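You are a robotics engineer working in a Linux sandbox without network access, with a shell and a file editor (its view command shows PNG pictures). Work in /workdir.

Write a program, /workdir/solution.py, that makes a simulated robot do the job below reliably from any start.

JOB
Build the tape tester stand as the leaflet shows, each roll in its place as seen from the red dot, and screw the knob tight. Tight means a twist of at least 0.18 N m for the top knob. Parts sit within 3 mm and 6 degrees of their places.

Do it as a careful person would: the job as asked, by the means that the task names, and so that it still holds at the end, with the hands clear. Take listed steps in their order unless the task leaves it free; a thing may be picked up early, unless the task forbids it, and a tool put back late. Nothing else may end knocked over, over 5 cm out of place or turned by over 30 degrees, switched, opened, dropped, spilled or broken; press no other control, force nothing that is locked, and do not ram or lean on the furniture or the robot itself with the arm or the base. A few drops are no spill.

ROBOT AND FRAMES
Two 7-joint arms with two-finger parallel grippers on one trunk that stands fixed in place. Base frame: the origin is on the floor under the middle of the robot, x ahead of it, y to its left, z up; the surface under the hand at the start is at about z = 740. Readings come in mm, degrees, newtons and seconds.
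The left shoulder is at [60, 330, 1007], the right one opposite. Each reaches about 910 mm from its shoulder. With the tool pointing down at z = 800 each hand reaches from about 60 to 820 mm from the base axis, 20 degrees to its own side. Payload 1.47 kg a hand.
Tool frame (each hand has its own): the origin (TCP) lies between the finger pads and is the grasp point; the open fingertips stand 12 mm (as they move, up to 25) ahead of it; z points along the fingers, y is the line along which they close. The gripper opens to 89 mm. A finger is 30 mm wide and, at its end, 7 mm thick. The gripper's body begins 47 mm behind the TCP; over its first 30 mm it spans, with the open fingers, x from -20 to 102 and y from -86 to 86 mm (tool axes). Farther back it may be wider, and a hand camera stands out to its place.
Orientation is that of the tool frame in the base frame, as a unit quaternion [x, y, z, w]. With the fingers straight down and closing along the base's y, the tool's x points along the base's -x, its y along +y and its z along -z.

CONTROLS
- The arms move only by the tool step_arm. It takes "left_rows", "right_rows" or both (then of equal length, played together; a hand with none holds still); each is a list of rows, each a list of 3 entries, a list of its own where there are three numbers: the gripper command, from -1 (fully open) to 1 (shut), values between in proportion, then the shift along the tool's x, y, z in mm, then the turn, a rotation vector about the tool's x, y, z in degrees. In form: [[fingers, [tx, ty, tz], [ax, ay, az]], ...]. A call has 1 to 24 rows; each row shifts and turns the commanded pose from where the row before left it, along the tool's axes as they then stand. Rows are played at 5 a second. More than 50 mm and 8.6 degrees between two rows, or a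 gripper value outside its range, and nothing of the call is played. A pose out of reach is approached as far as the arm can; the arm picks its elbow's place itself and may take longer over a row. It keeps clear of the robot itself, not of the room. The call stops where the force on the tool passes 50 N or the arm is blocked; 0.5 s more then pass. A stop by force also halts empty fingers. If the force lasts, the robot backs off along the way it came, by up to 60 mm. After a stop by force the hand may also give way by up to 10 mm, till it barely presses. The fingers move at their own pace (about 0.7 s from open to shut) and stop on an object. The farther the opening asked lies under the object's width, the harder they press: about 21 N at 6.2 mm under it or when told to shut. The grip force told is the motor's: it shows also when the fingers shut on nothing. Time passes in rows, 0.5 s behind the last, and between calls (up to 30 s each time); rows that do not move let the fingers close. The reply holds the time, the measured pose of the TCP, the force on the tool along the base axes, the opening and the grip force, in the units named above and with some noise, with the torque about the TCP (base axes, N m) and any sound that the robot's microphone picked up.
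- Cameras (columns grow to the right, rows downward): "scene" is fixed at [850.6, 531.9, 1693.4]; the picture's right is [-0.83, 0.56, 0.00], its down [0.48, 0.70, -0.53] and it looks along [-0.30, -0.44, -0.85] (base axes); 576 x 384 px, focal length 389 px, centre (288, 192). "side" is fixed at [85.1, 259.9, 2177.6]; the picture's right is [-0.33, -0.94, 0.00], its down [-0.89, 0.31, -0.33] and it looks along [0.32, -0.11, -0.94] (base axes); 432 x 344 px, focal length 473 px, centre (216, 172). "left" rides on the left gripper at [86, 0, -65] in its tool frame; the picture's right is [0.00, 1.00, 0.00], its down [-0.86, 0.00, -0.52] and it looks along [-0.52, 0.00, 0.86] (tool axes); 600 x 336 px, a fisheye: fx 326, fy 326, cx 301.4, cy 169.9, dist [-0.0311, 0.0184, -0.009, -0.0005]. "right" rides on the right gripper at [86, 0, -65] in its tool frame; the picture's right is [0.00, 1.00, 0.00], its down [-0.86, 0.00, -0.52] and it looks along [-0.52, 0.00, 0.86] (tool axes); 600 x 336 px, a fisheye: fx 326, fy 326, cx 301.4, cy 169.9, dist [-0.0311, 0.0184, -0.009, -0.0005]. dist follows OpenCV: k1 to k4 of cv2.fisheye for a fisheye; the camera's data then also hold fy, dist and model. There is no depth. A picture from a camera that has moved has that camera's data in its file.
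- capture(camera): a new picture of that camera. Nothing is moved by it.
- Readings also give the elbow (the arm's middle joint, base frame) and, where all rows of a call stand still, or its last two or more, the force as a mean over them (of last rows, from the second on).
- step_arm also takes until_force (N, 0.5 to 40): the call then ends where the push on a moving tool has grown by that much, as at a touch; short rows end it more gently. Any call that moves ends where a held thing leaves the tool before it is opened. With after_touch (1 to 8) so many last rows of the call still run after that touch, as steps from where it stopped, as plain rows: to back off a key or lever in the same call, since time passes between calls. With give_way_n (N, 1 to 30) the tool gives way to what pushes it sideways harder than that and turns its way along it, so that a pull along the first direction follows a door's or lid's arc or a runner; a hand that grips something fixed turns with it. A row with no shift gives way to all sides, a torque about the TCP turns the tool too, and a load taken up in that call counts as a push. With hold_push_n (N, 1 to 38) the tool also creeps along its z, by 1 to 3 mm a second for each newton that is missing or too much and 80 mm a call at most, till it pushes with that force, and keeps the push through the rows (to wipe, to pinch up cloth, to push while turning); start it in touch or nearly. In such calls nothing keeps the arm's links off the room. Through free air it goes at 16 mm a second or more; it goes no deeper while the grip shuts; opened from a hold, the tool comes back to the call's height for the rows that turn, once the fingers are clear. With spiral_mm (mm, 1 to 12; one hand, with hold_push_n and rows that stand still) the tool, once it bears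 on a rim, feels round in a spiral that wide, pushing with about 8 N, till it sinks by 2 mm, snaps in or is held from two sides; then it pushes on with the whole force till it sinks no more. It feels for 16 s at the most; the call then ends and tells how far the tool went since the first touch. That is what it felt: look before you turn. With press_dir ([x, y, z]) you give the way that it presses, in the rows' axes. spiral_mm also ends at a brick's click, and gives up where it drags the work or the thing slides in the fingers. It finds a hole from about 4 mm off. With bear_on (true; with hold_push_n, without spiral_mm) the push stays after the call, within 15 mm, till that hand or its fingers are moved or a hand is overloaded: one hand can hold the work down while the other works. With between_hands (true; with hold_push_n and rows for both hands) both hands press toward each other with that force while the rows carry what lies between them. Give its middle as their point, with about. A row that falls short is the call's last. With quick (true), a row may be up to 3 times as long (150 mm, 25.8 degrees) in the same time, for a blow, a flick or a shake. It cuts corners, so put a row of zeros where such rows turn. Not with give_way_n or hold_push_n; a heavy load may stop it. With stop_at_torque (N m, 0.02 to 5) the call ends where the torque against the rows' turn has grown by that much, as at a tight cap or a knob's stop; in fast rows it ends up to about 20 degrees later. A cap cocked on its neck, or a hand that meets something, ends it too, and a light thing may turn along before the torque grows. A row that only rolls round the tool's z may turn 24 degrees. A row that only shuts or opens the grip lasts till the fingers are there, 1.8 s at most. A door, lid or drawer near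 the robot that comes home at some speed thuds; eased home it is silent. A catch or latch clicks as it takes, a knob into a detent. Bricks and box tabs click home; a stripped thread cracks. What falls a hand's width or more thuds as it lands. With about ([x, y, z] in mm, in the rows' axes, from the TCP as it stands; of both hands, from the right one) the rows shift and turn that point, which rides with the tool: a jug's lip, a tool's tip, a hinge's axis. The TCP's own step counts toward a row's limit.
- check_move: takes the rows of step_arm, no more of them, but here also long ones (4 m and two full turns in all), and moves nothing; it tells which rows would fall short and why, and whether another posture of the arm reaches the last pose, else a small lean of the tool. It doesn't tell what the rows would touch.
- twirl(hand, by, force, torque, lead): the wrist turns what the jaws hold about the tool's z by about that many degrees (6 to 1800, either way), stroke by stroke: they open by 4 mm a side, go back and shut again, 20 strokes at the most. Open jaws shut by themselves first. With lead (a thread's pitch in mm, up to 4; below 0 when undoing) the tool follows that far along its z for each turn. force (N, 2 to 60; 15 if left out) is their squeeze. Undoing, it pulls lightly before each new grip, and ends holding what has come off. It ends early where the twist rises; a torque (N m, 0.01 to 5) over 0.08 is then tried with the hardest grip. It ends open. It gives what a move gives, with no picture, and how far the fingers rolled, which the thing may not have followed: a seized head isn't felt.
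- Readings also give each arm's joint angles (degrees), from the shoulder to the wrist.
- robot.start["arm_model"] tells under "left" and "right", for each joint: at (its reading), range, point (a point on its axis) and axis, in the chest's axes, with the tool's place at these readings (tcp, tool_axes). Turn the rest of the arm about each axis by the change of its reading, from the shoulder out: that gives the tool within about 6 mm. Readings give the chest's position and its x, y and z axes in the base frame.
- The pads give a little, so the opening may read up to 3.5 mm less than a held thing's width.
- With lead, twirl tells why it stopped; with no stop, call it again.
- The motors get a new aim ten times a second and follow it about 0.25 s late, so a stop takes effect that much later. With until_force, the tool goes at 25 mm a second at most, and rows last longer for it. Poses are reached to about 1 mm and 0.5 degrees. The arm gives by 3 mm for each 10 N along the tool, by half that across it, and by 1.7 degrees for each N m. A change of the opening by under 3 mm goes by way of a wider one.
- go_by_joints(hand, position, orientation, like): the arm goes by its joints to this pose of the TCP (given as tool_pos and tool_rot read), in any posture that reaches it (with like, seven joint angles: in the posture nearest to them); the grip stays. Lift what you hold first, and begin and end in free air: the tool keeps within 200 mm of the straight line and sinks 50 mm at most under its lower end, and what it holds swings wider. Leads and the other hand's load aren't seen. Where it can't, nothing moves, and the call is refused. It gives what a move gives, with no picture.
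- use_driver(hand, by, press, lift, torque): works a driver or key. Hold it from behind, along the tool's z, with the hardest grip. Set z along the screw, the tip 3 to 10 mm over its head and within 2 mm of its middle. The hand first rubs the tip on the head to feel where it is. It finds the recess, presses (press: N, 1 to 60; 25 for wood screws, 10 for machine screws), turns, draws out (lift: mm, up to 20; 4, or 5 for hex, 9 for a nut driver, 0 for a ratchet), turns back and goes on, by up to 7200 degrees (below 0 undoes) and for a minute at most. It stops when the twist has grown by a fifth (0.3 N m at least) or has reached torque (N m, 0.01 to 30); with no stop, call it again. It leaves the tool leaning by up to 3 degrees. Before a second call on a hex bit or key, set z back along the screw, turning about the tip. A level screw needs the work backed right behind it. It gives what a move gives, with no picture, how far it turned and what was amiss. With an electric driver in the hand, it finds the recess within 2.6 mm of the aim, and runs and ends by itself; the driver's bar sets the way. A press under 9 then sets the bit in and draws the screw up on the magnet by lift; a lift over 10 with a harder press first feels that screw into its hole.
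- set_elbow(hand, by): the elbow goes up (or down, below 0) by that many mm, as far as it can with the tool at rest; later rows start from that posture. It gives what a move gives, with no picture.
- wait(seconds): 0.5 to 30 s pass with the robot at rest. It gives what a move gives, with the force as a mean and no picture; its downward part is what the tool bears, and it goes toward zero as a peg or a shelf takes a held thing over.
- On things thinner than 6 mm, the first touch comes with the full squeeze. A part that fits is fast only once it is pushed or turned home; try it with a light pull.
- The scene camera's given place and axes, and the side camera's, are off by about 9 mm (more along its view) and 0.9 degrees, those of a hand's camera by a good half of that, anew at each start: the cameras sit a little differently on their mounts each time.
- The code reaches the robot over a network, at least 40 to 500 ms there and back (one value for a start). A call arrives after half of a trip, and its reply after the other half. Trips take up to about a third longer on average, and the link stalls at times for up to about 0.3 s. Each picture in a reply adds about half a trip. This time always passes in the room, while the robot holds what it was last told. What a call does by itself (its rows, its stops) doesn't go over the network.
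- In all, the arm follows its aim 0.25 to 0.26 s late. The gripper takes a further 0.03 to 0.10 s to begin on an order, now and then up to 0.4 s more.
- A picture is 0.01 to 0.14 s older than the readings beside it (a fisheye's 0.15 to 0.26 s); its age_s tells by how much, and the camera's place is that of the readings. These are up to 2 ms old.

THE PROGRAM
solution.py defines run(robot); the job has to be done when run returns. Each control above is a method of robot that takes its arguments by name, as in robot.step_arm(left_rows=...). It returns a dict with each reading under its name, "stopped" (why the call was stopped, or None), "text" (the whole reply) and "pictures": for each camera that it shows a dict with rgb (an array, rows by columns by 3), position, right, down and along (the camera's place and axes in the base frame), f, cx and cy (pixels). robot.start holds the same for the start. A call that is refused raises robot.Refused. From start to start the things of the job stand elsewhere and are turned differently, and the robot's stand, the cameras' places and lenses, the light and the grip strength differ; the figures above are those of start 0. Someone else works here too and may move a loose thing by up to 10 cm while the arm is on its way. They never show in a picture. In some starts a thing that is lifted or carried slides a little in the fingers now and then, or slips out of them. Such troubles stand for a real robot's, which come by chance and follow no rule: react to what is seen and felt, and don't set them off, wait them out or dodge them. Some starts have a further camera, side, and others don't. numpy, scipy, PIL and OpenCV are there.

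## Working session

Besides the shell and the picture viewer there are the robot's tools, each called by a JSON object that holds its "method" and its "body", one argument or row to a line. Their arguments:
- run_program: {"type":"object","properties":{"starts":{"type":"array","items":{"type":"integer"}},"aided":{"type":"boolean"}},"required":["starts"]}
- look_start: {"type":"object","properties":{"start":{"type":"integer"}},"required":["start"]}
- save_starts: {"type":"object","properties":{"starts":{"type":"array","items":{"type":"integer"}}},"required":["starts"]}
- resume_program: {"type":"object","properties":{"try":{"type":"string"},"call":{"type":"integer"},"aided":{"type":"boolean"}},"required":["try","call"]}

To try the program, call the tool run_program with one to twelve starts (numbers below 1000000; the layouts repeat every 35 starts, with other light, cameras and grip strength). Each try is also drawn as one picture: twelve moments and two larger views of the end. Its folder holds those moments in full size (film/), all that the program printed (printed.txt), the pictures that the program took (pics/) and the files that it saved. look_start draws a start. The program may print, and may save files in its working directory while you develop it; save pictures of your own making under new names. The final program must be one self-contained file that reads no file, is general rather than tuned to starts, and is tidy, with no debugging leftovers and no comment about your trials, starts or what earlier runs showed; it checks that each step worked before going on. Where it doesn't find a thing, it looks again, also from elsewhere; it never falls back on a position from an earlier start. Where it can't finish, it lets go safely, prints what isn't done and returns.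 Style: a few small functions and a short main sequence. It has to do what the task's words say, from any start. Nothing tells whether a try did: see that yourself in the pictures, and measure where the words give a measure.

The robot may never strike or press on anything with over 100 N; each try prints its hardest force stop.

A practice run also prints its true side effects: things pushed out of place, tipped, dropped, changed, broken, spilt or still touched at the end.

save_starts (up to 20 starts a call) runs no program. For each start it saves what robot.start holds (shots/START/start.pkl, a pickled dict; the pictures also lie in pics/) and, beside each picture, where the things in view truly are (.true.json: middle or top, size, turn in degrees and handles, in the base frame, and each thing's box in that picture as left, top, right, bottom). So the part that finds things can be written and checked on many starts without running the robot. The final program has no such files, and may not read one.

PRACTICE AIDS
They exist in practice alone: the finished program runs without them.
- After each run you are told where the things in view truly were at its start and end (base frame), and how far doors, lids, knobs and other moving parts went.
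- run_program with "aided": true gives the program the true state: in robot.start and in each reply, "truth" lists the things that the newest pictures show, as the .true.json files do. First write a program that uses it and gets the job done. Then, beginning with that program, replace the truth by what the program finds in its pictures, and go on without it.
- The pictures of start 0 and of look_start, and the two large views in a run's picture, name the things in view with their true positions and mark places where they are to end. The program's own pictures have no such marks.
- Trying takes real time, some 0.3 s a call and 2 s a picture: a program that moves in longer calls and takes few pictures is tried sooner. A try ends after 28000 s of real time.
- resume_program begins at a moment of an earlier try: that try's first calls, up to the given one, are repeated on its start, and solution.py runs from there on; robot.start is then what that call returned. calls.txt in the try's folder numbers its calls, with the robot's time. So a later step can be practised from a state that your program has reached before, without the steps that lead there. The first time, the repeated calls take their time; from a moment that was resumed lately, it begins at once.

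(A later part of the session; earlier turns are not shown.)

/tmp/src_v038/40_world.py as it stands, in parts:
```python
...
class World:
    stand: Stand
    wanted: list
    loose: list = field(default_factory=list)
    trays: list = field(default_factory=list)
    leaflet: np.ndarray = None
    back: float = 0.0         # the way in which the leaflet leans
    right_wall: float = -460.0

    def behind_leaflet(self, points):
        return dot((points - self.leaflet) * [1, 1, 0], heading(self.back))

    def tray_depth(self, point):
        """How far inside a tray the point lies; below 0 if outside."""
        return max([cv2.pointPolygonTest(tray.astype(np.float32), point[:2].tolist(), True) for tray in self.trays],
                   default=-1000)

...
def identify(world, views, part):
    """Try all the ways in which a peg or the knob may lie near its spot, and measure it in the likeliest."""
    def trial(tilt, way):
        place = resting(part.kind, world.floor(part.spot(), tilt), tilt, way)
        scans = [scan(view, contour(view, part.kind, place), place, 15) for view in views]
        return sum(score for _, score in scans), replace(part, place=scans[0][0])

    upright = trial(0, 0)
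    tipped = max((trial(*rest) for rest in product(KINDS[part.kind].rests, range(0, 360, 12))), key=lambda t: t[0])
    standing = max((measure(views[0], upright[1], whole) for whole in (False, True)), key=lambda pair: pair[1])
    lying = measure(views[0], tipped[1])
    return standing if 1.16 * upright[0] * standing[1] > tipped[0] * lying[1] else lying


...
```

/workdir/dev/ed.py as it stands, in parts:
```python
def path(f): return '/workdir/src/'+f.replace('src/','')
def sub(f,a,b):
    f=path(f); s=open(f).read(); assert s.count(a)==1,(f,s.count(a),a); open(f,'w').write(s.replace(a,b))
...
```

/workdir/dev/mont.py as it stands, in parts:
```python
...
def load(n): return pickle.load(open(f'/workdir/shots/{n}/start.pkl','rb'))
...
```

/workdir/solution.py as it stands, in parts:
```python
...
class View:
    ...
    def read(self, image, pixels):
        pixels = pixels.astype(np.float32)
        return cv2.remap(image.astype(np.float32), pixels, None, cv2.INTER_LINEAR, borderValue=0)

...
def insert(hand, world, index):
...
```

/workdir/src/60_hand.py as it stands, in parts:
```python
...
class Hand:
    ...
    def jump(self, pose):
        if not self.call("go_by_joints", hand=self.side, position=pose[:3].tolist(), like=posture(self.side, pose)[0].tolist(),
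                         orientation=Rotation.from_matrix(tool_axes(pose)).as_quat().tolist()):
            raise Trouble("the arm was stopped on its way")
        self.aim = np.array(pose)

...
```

{"method": "run_program", "body": {
  "starts": [58,61,64,67]
}}

```text
start 58: the program ran to its end; ended at 1748 s after 835 calls; force stops 0; side effects: none; picture: runs/039_start58/film.png
truly, at the start (base frame, mm): tester stand foot middle [530.0, -59.0, 817.0], turned -97.0 degrees; wooden peg middle [832.0, 226.0, 759.0], turned 24.0 degrees; red tester roll middle [412.0, -287.0, 750.0], turned -129.0 degrees; wooden peg middle [583.0, 381.0, 759.0], turned -169.0 degrees; yellow tester roll middle [723.0, -377.0, 754.0], turned 144.0 degrees; wooden peg middle [815.0, 343.0, 759.0], turned -48.0 degrees; green tester roll middle [685.0, -193.0, 754.0], turned 134.0 degrees; wooden peg middle [677.0, -67.0, 759.0], turned 64.0 degrees; blue tester roll middle [658.0, -277.0, 754.0], turned 176.0 degrees; round shelf middle [702.0, 77.0, 765.0], turned -90.0 degrees; wooden peg middle [426.0, 133.0, 759.0], turned 0.0 degrees; pink tester roll middle [667.0, -466.0, 750.0], turned 177.0 degrees; wooden peg middle [655.0, 368.0, 759.0], turned -144.0 degrees; orange tester roll middle [800.0, -320.0, 750.0], turned -44.0 degrees; wooden peg middle [694.0, 247.0, 763.0], turned 175.0 degrees; teal tester roll middle [471.0, -420.0, 750.0], turned -88.0 degrees
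truly, at the end (base frame, mm): tester stand foot middle [530.0, -58.0, 817.0], turned -96.0 degrees; wooden peg middle [503.0, -23.0, 858.0], turned 172.0 degrees; red tester roll middle [498.0, -18.0, 774.0], turned 152.0 degrees; wooden peg middle [564.0, -30.0, 858.0], turned 41.0 degrees; yellow tester roll middle [491.0, -89.0, 774.0], turned -95.0 degrees; wooden peg middle [496.0, -85.0, 858.0], turned -27.0 degrees; green tester roll middle [562.0, -96.0, 774.0], turned 136.0 degrees; wooden peg middle [569.0, -26.0, 773.0], turned -26.0 degrees; blue tester roll middle [570.0, -27.0, 774.0], turned 27.0 degrees; round shelf middle [530.0, -58.0, 859.0], turned -96.0 degrees; wooden peg middle [498.0, -19.0, 773.0], turned -99.0 degrees; pink tester roll middle [504.0, -23.0, 859.0], turned 176.0 degrees; wooden peg middle [558.0, -91.0, 858.0], turned -145.0 degrees; orange tester roll middle [497.0, -84.0, 859.0], turned 5.0 degrees; wooden peg middle [490.0, -90.0, 773.0], turned -144.0 degrees; teal tester roll middle [558.0, -91.0, 859.0], turned -159.0 degrees
Setback: the peg is not where it was.
Setback: the peg has left the fingers.
Setback: the peg has left the fingers.
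Setback: the peg has left the fingers.
The stand is built and the knob is tight.

start 61: the program ran to its end; ended at 1167 s after 640 calls; force stops 0; side effects: none; picture: runs/039_start61/film.png
truly, at the start (base frame, mm): tester stand foot middle [421.0, -23.0, 817.0], turned -45.0 degrees; wooden peg middle [391.0, 125.0, 759.0], turned 62.0 degrees; red tester roll middle [519.0, -462.0, 750.0], turned 50.0 degrees; wooden peg middle [581.0, -125.0, 759.0], turned -169.0 degrees; yellow tester roll middle [391.0, -340.0, 750.0], turned -90.0 degrees; wooden peg middle [458.0, 166.0, 759.0], turned 33.0 degrees; green tester roll middle [367.0, -248.0, 750.0], turned 157.0 degrees; wooden peg middle [590.0, 382.0, 759.0], turned -174.0 degrees; blue tester roll middle [708.0, -285.0, 754.0], turned -100.0 degrees; round shelf middle [696.0, 82.0, 765.0], turned -89.0 degrees; wooden peg middle [796.0, 259.0, 759.0], turned 27.0 degrees; pink tester roll middle [564.0, -286.0, 754.0], turned 141.0 degrees; wooden peg middle [566.0, 90.0, 759.0], turned 46.0 degrees; orange tester roll middle [694.0, -470.0, 750.0], turned -65.0 degrees; wooden peg middle [578.0, 279.0, 763.0], turned -163.0 degrees; teal tester roll middle [698.0, -86.0, 750.0], turned 161.0 degrees
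truly, at the end (base frame, mm): tester stand foot middle [422.0, -23.0, 817.0], turned -45.0 degrees; wooden peg middle [379.0, -22.0, 858.0], turned 70.0 degrees; red tester roll middle [373.0, -23.0, 774.0], turned 109.0 degrees; wooden peg middle [473.0, -23.0, 773.0], turned 120.0 degrees; yellow tester roll middle [423.0, -73.0, 774.0], turned 60.0 degrees; wooden peg middle [422.0, 21.0, 858.0], turned 23.0 degrees; green tester roll middle [473.0, -22.0, 774.0], turned -14.0 degrees; wooden peg middle [422.0, 28.0, 773.0], turned 46.0 degrees; blue tester roll middle [422.0, 27.0, 774.0], turned -121.0 degrees; round shelf middle [422.0, -22.0, 859.0], turned -45.0 degrees; wooden peg middle [422.0, -73.0, 773.0], turned 86.0 degrees; pink tester roll middle [380.0, -22.0, 859.0], turned -169.0 degrees; wooden peg middle [371.0, -23.0, 773.0], turned 115.0 degrees; orange tester roll middle [422.0, -67.0, 859.0], turned -15.0 degrees; wooden peg middle [422.0, -66.0, 858.0], turned -155.0 degrees; teal tester roll middle [466.0, -22.0, 859.0], turned 110.0 degrees
The stand is built and the knob is tight.

start 64: the program ran to its end; ended at 1401 s after 686 calls; force stops 0; side effects: none; picture: runs/039_start64/film.png
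truly, at the start (base frame, mm): tester stand foot middle [422.0, 19.0, 817.0], turned 120.0 degrees; wooden peg middle [510.0, 399.0, 759.0], turned 9.0 degrees; red tester roll middle [446.0, -219.0, 750.0], turned 158.0 degrees; wooden peg middle [704.0, 421.0, 759.0], turned -101.0 degrees; yellow tester roll middle [444.0, -146.0, 750.0], turned 172.0 degrees; wooden peg middle [336.0, 281.0, 759.0], turned 27.0 degrees; green tester roll middle [738.0, 9.0, 750.0], turned 6.0 degrees; wooden peg middle [544.0, 201.0, 759.0], turned 15.0 degrees; blue tester roll middle [566.0, -398.0, 750.0], turned 54.0 degrees; round shelf middle [614.0, 96.0, 765.0], turned -92.0 degrees; wooden peg middle [851.0, 300.0, 759.0], turned -135.0 degrees; pink tester roll middle [554.0, -179.0, 754.0], turned 20.0 degrees; wooden peg middle [490.0, 171.0, 759.0], turned 143.0 degrees; orange tester roll middle [708.0, -161.0, 754.0], turned -150.0 degrees; wooden peg middle [608.0, 432.0, 759.0], turned -136.0 degrees; teal tester roll middle [610.0, -48.0, 750.0], turned -109.0 degrees
truly, at the end (base frame, mm): tester stand foot middle [424.0, 18.0, 817.0], turned 120.0 degrees; wooden peg middle [473.0, 5.0, 773.0], turned -90.0 degrees; red tester roll middle [473.0, 5.0, 774.0], turned -143.0 degrees; wooden peg middle [437.0, 67.0, 773.0], turned -151.0 degrees; yellow tester roll middle [437.0, 66.0, 774.0], turned 171.0 degrees; wooden peg middle [435.0, 60.0, 858.0], turned 3.0 degrees; green tester roll middle [376.0, 32.0, 774.0], turned 56.0 degrees; wooden peg middle [382.0, 29.0, 858.0], turned -75.0 degrees; blue tester roll middle [412.0, -31.0, 774.0], turned -156.0 degrees; round shelf middle [424.0, 18.0, 859.0], turned -59.0 degrees; wooden peg middle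 [413.0, -24.0, 858.0], turned 156.0 degrees; pink tester roll middle [467.0, 7.0, 859.0], turned 39.0 degrees; wooden peg middle [410.0, -31.0, 773.0], turned 142.0 degrees; orange tester roll middle [435.0, 59.0, 859.0], turned -169.0 degrees; wooden peg middle [375.0, 32.0, 773.0], turned -176.0 degrees; teal tester roll middle [383.0, 30.0, 859.0], turned -119.0 degrees
Setback: the knob has left the fingers.
The stand is built and the knob is tight.

start 67: the program ran to its end; ended at 1265 s after 698 calls; force stops 0; side effects: none; picture: runs/039_start67/film.png
truly, at the start (base frame, mm): tester stand foot middle [609.0, 5.0, 817.0], turned -90.0 degrees; wooden peg middle [623.0, 119.0, 759.0], turned 45.0 degrees; red tester roll middle [460.0, -125.0, 750.0], turned -35.0 degrees; wooden peg middle [707.0, 319.0, 763.0], turned -115.0 degrees; yellow tester roll middle [634.0, -203.0, 754.0], turned -15.0 degrees; wooden peg middle [604.0, 191.0, 759.0], turned 76.0 degrees; green tester roll middle [536.0, 137.0, 750.0], turned -179.0 degrees; wooden peg middle [480.0, 300.0, 759.0], turned -120.0 degrees; blue tester roll middle [732.0, -22.0, 750.0], turned 94.0 degrees; round shelf middle [749.0, 125.0, 765.0], turned -90.0 degrees; wooden peg middle [731.0, 399.0, 759.0], turned -69.0 degrees; pink tester roll middle [755.0, -239.0, 754.0], turned 61.0 degrees; wooden peg middle [628.0, 461.0, 759.0], turned -113.0 degrees; orange tester roll middle [486.0, -48.0, 750.0], turned -8.0 degrees; wooden peg middle [752.0, 265.0, 763.0], turned 4.0 degrees; teal tester roll middle [682.0, -438.0, 750.0], turned -125.0 degrees
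truly, at the end (base frame, mm): tester stand foot middle [609.0, 5.0, 817.0], turned -90.0 degrees; wooden peg middle [579.0, 36.0, 858.0], turned 95.0 degrees; red tester roll middle [573.0, 39.0, 774.0], turned -106.0 degrees; wooden peg middle [573.0, -31.0, 773.0], turned -155.0 degrees; yellow tester roll middle [574.0, -31.0, 774.0], turned 35.0 degrees; wooden peg middle [640.0, -27.0, 858.0], turned 115.0 degrees; green tester roll middle [645.0, -30.0, 774.0], turned -117.0 degrees; wooden peg middle [645.0, -31.0, 773.0], turned -100.0 degrees; blue tester roll middle [646.0, 40.0, 774.0], turned 24.0 degrees; round shelf middle [610.0, 5.0, 859.0], turned -91.0 degrees; wooden peg middle [641.0, 36.0, 858.0], turned -108.0 degrees; pink tester roll middle [578.0, 36.0, 859.0], turned 159.0 degrees; wooden peg middle [573.0, 41.0, 773.0], turned -165.0 degrees; orange tester roll middle [580.0, -26.0, 859.0], turned 21.0 degrees; wooden peg middle [646.0, 41.0, 773.0], turned -26.0 degrees; teal tester roll middle [641.0, -26.0, 859.0], turned 174.0 degrees
Setback: the green is not where it was.
The stand is built and the knob is tight.
```

```bash
cd /workdir; cat > dev/setbacks.py <<'E'
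"""setbacks.py RUNDIR... : per re-survey: the last picture before it, its two middle pictures, and the first one after"""
import sys,glob,json,cv2,numpy as np
rows=[]
for run in sys.argv[1:]:
    fs=[f for f in sorted(glob.glob(f'/workdir/runs/{run}/pics/*.json')) if not f.split('/')[-1].startswith('000')]
    J=[json.load(open(f)) for f in fs]; z=np.array([j['position'][2] for j in J])
    why=[l[9:].strip() for l in open(f'/workdir/runs/{run}/printed.txt') if l.startswith('Setback')]
    hi=z>1160; starts=[i for i in range(6,len(z)-5) if hi[i:i+6].all() and not hi[i-1]]
    for k,i in enumerate(starts):
        print(run,k,fs[i-1].split('/')[-1],np.round(J[i-1]['position']),why[k] if k<len(why) else '')
        ims=[cv2.resize(cv2.imread(fs[n].replace('.json','.png')),(400,224),interpolation=cv2.INTER_AREA) for n in (i-1,i+2,i+3,min(i+6,len(fs)-1))]
        row=(255*(np.hstack(ims)/255.)**0.75).astype(np.uint8)
        for c,t in(((0,0,0),3),((0,255,255),1)): cv2.putText(row,f'{run} {why[k] if k<len(why) else ""}',(3,14),0,0.45,c,t)
        rows.append(row)
if rows: cv2.imwrite('/workdir/view/a.png',np.vstack(rows))
E
python dev/setbacks.py 038_start58 038_start61 038_start64 038_start67
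```

```text
038_start58 0 152_right.json [724. -75. 926.] the peg is not where it was.
038_start58 1 230_left.json [ 500.  -66. 1080.] the peg is not seen in its place.
038_start58 2 268_right.json [492. -12. 905.] the peg has left the fingers.
038_start58 3 462_right.json [762. 112. 874.] the shelf has left the fingers.
038_start61 0 340_right.json [ 438.   17. 1010.] the arm fell short.
038_start64 0 086_left.json [440.  41. 970.] the peg is not seen in its place.
038_start64 1 154_left.json [530. 194. 925.] the peg is not where it was.
038_start64 2 553_left.json [462. 202. 880.] the peg has left the fingers.
038_start67 0 330_left.json [ 510. -135.  868.] the roll has left the fingers.
```

View /workdir/view/a.png

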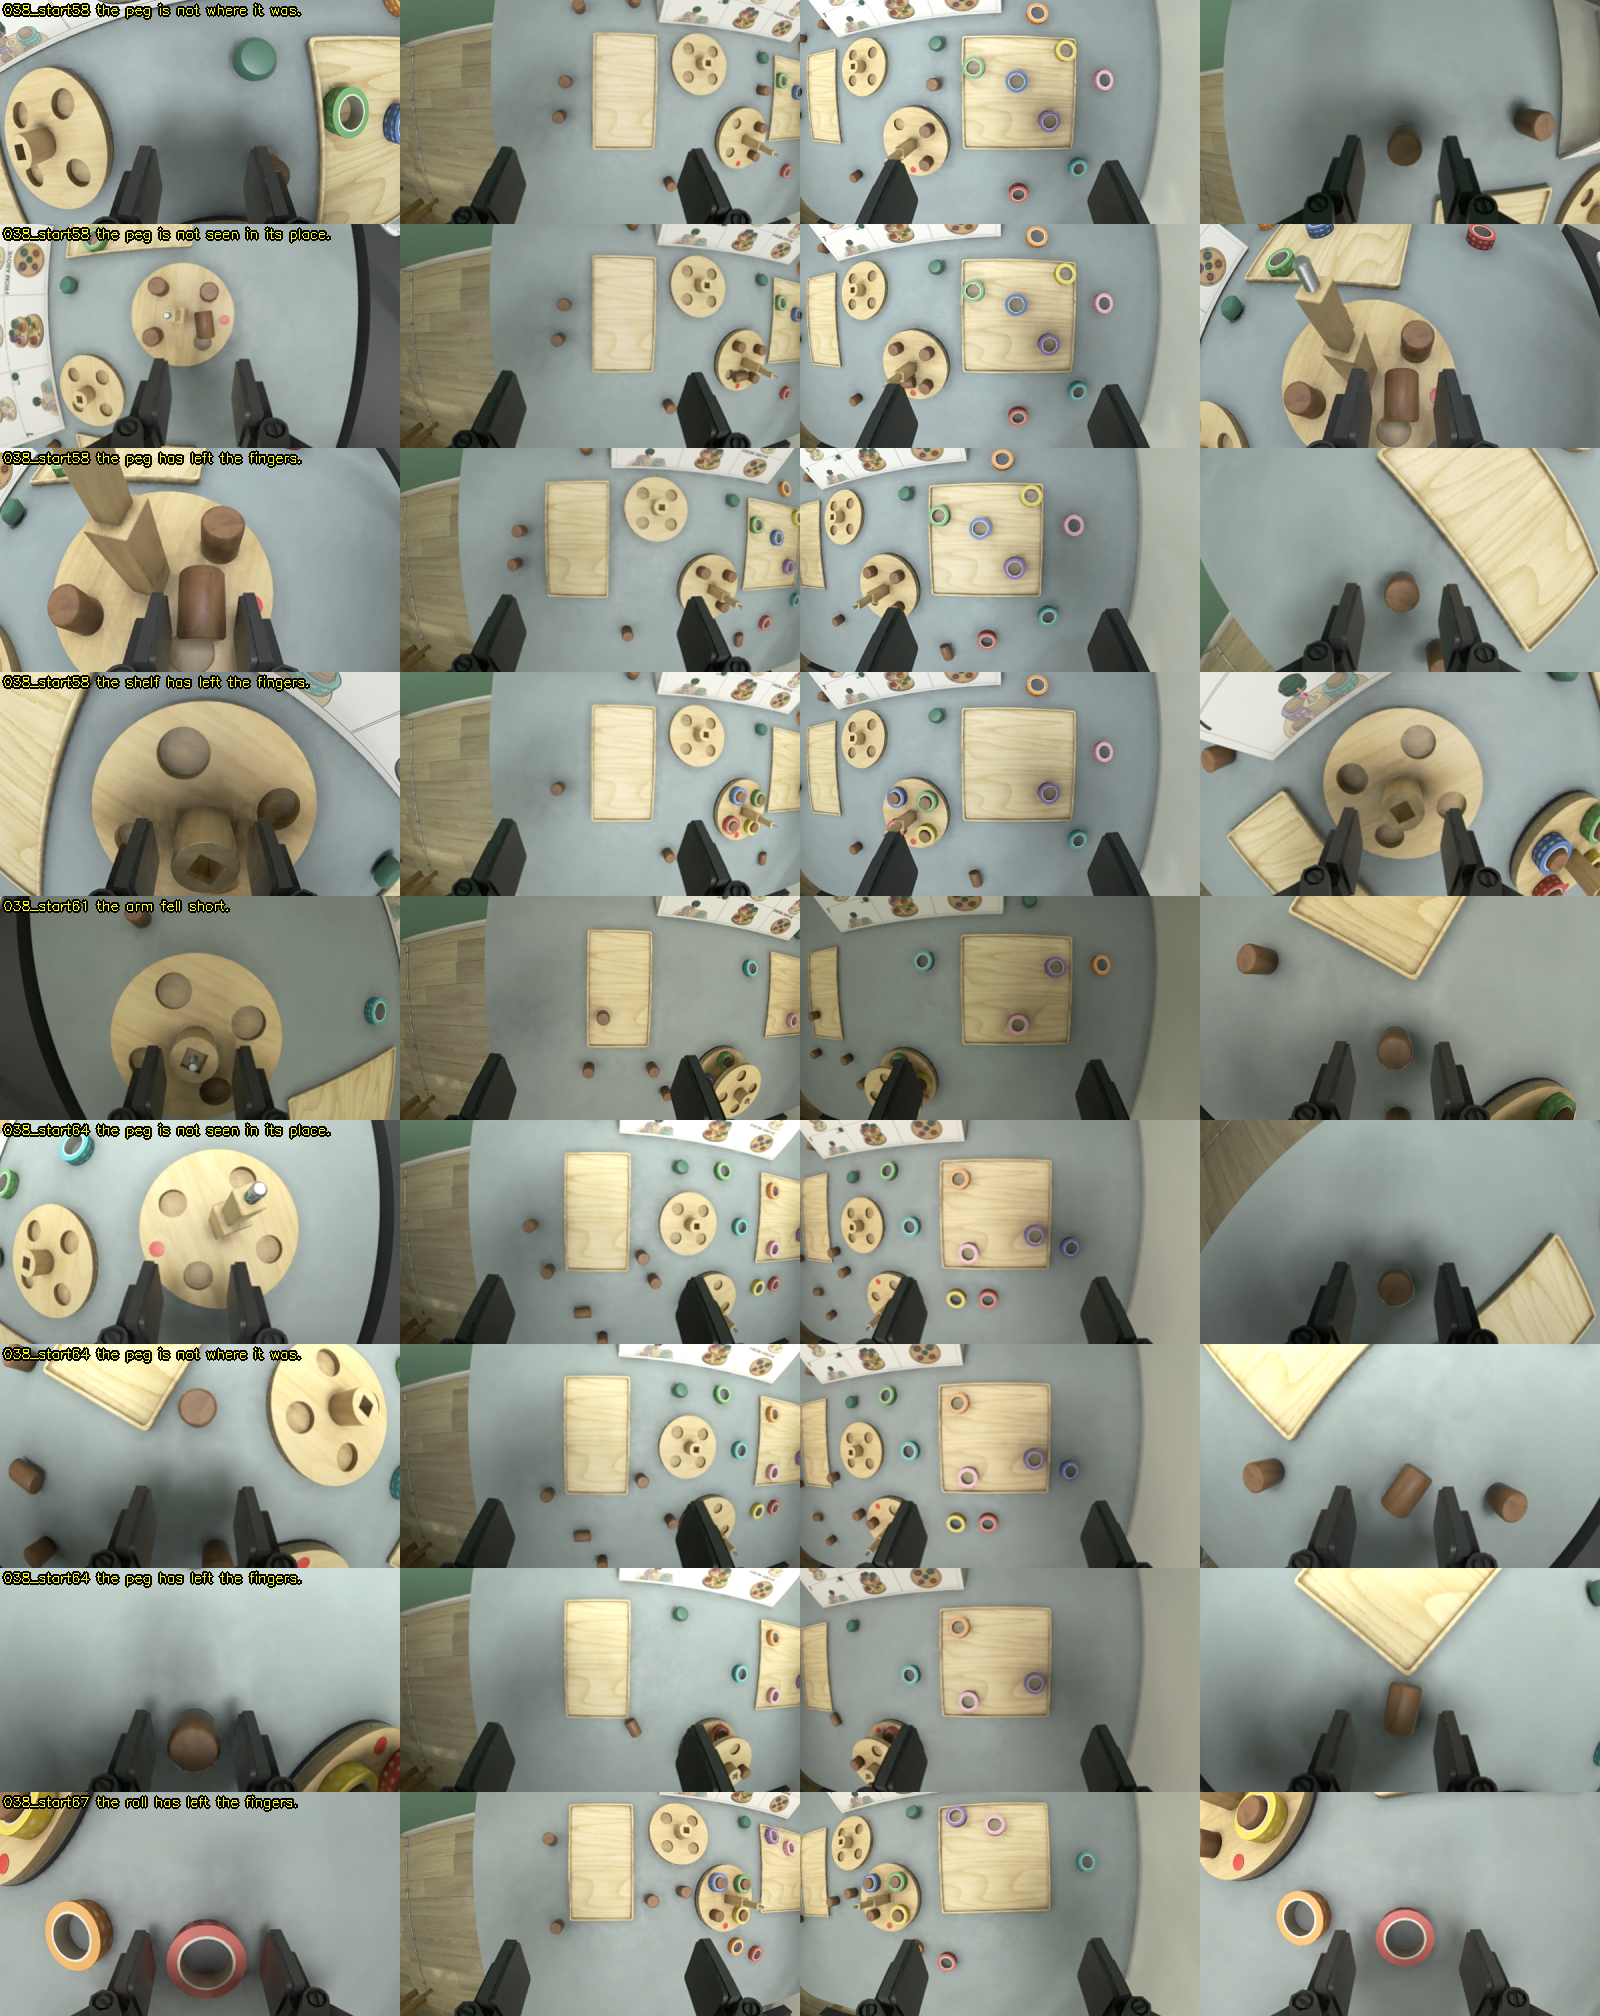

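```bash
cd /workdir && python - <<'E'
import sys; sys.path.insert(0,'dev')
from ed import *
sub('40_world.py','def trial(tilt, way):','def match(tilt, way):')
sub('40_world.py','upright = trial(0, 0)','upright = match(0, 0)')
sub('40_world.py','max((trial(*rest) for','max((match(*rest) for')
sub('40_world.py','''    back: float = 0.0         # the way in which the leaflet leans
    right_wall: float = -460.0
''','''    back: float = 0.0            # the way in which the leaflet leans
    right_limit: float = -460.0  # the hands keep to the left of this; parts seen farther out widen it
''')
f=path('40_world.py'); s=open(f).read().replace('right_wall','right_limit'); open(f,'w').write(s)
E
grep -c right_wall src/*; dev/build.sh && diff /tmp/final_v038.py solution.py; cp solution.py /tmp/final_v040.py; md5sum solution.py; python -c "import solution; print(len(solution.STEPS))"
```

```text
src/10_head.py:0
src/20_see.py:0
src/30_fit.py:0
src/40_world.py:0
src/50_plan.py:0
src/60_hand.py:0
src/70_job.py:0
src/80_run.py:0
src/90_dev.py:0
1471 solution.py
15c15
< from scipy.ndimage import gaussian_filter1d, map_coordinates
---
> from scipy.ndimage import gaussian_filter1d
545,546c545,546
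<     back: float = 0.0         # the way in which the leaflet leans
<     right_wall: float = -460.0
---
>     back: float = 0.0            # the way in which the leaflet leans
>     right_limit: float = -460.0  # the hands keep to the left of this; parts seen farther out widen it
571c571
<         rows.append(wall((0, self.right_wall - 100), (1200, self.right_wall - 100), 100, 3000))
---
>         rows.append(wall((0, self.right_limit - 100), (1200, self.right_limit - 100), 100, 3000))
631c631
<     def trial(tilt, way):
---
>     def match(tilt, way):
636,637c636,637
<     upright = trial(0, 0)
<     tipped = max((trial(*rest) for rest in product(KINDS[part.kind].rests, range(0, 360, 12))), key=lambda t: t[0])
---
>     upright = match(0, 0)
>     tipped = max((match(*rest) for rest in product(KINDS[part.kind].rests, range(0, 360, 12))), key=lambda t: t[0])
680c680
<     world.right_wall = min([world.right_wall] + [part.place[1] - 120 for part in world.loose])
---
>     world.right_limit = min([world.right_limit] + [part.place[1] - 120 for part in world.loose])
fd32b870529e31e6f3809ae6bb7b68cd  solution.py
18
```

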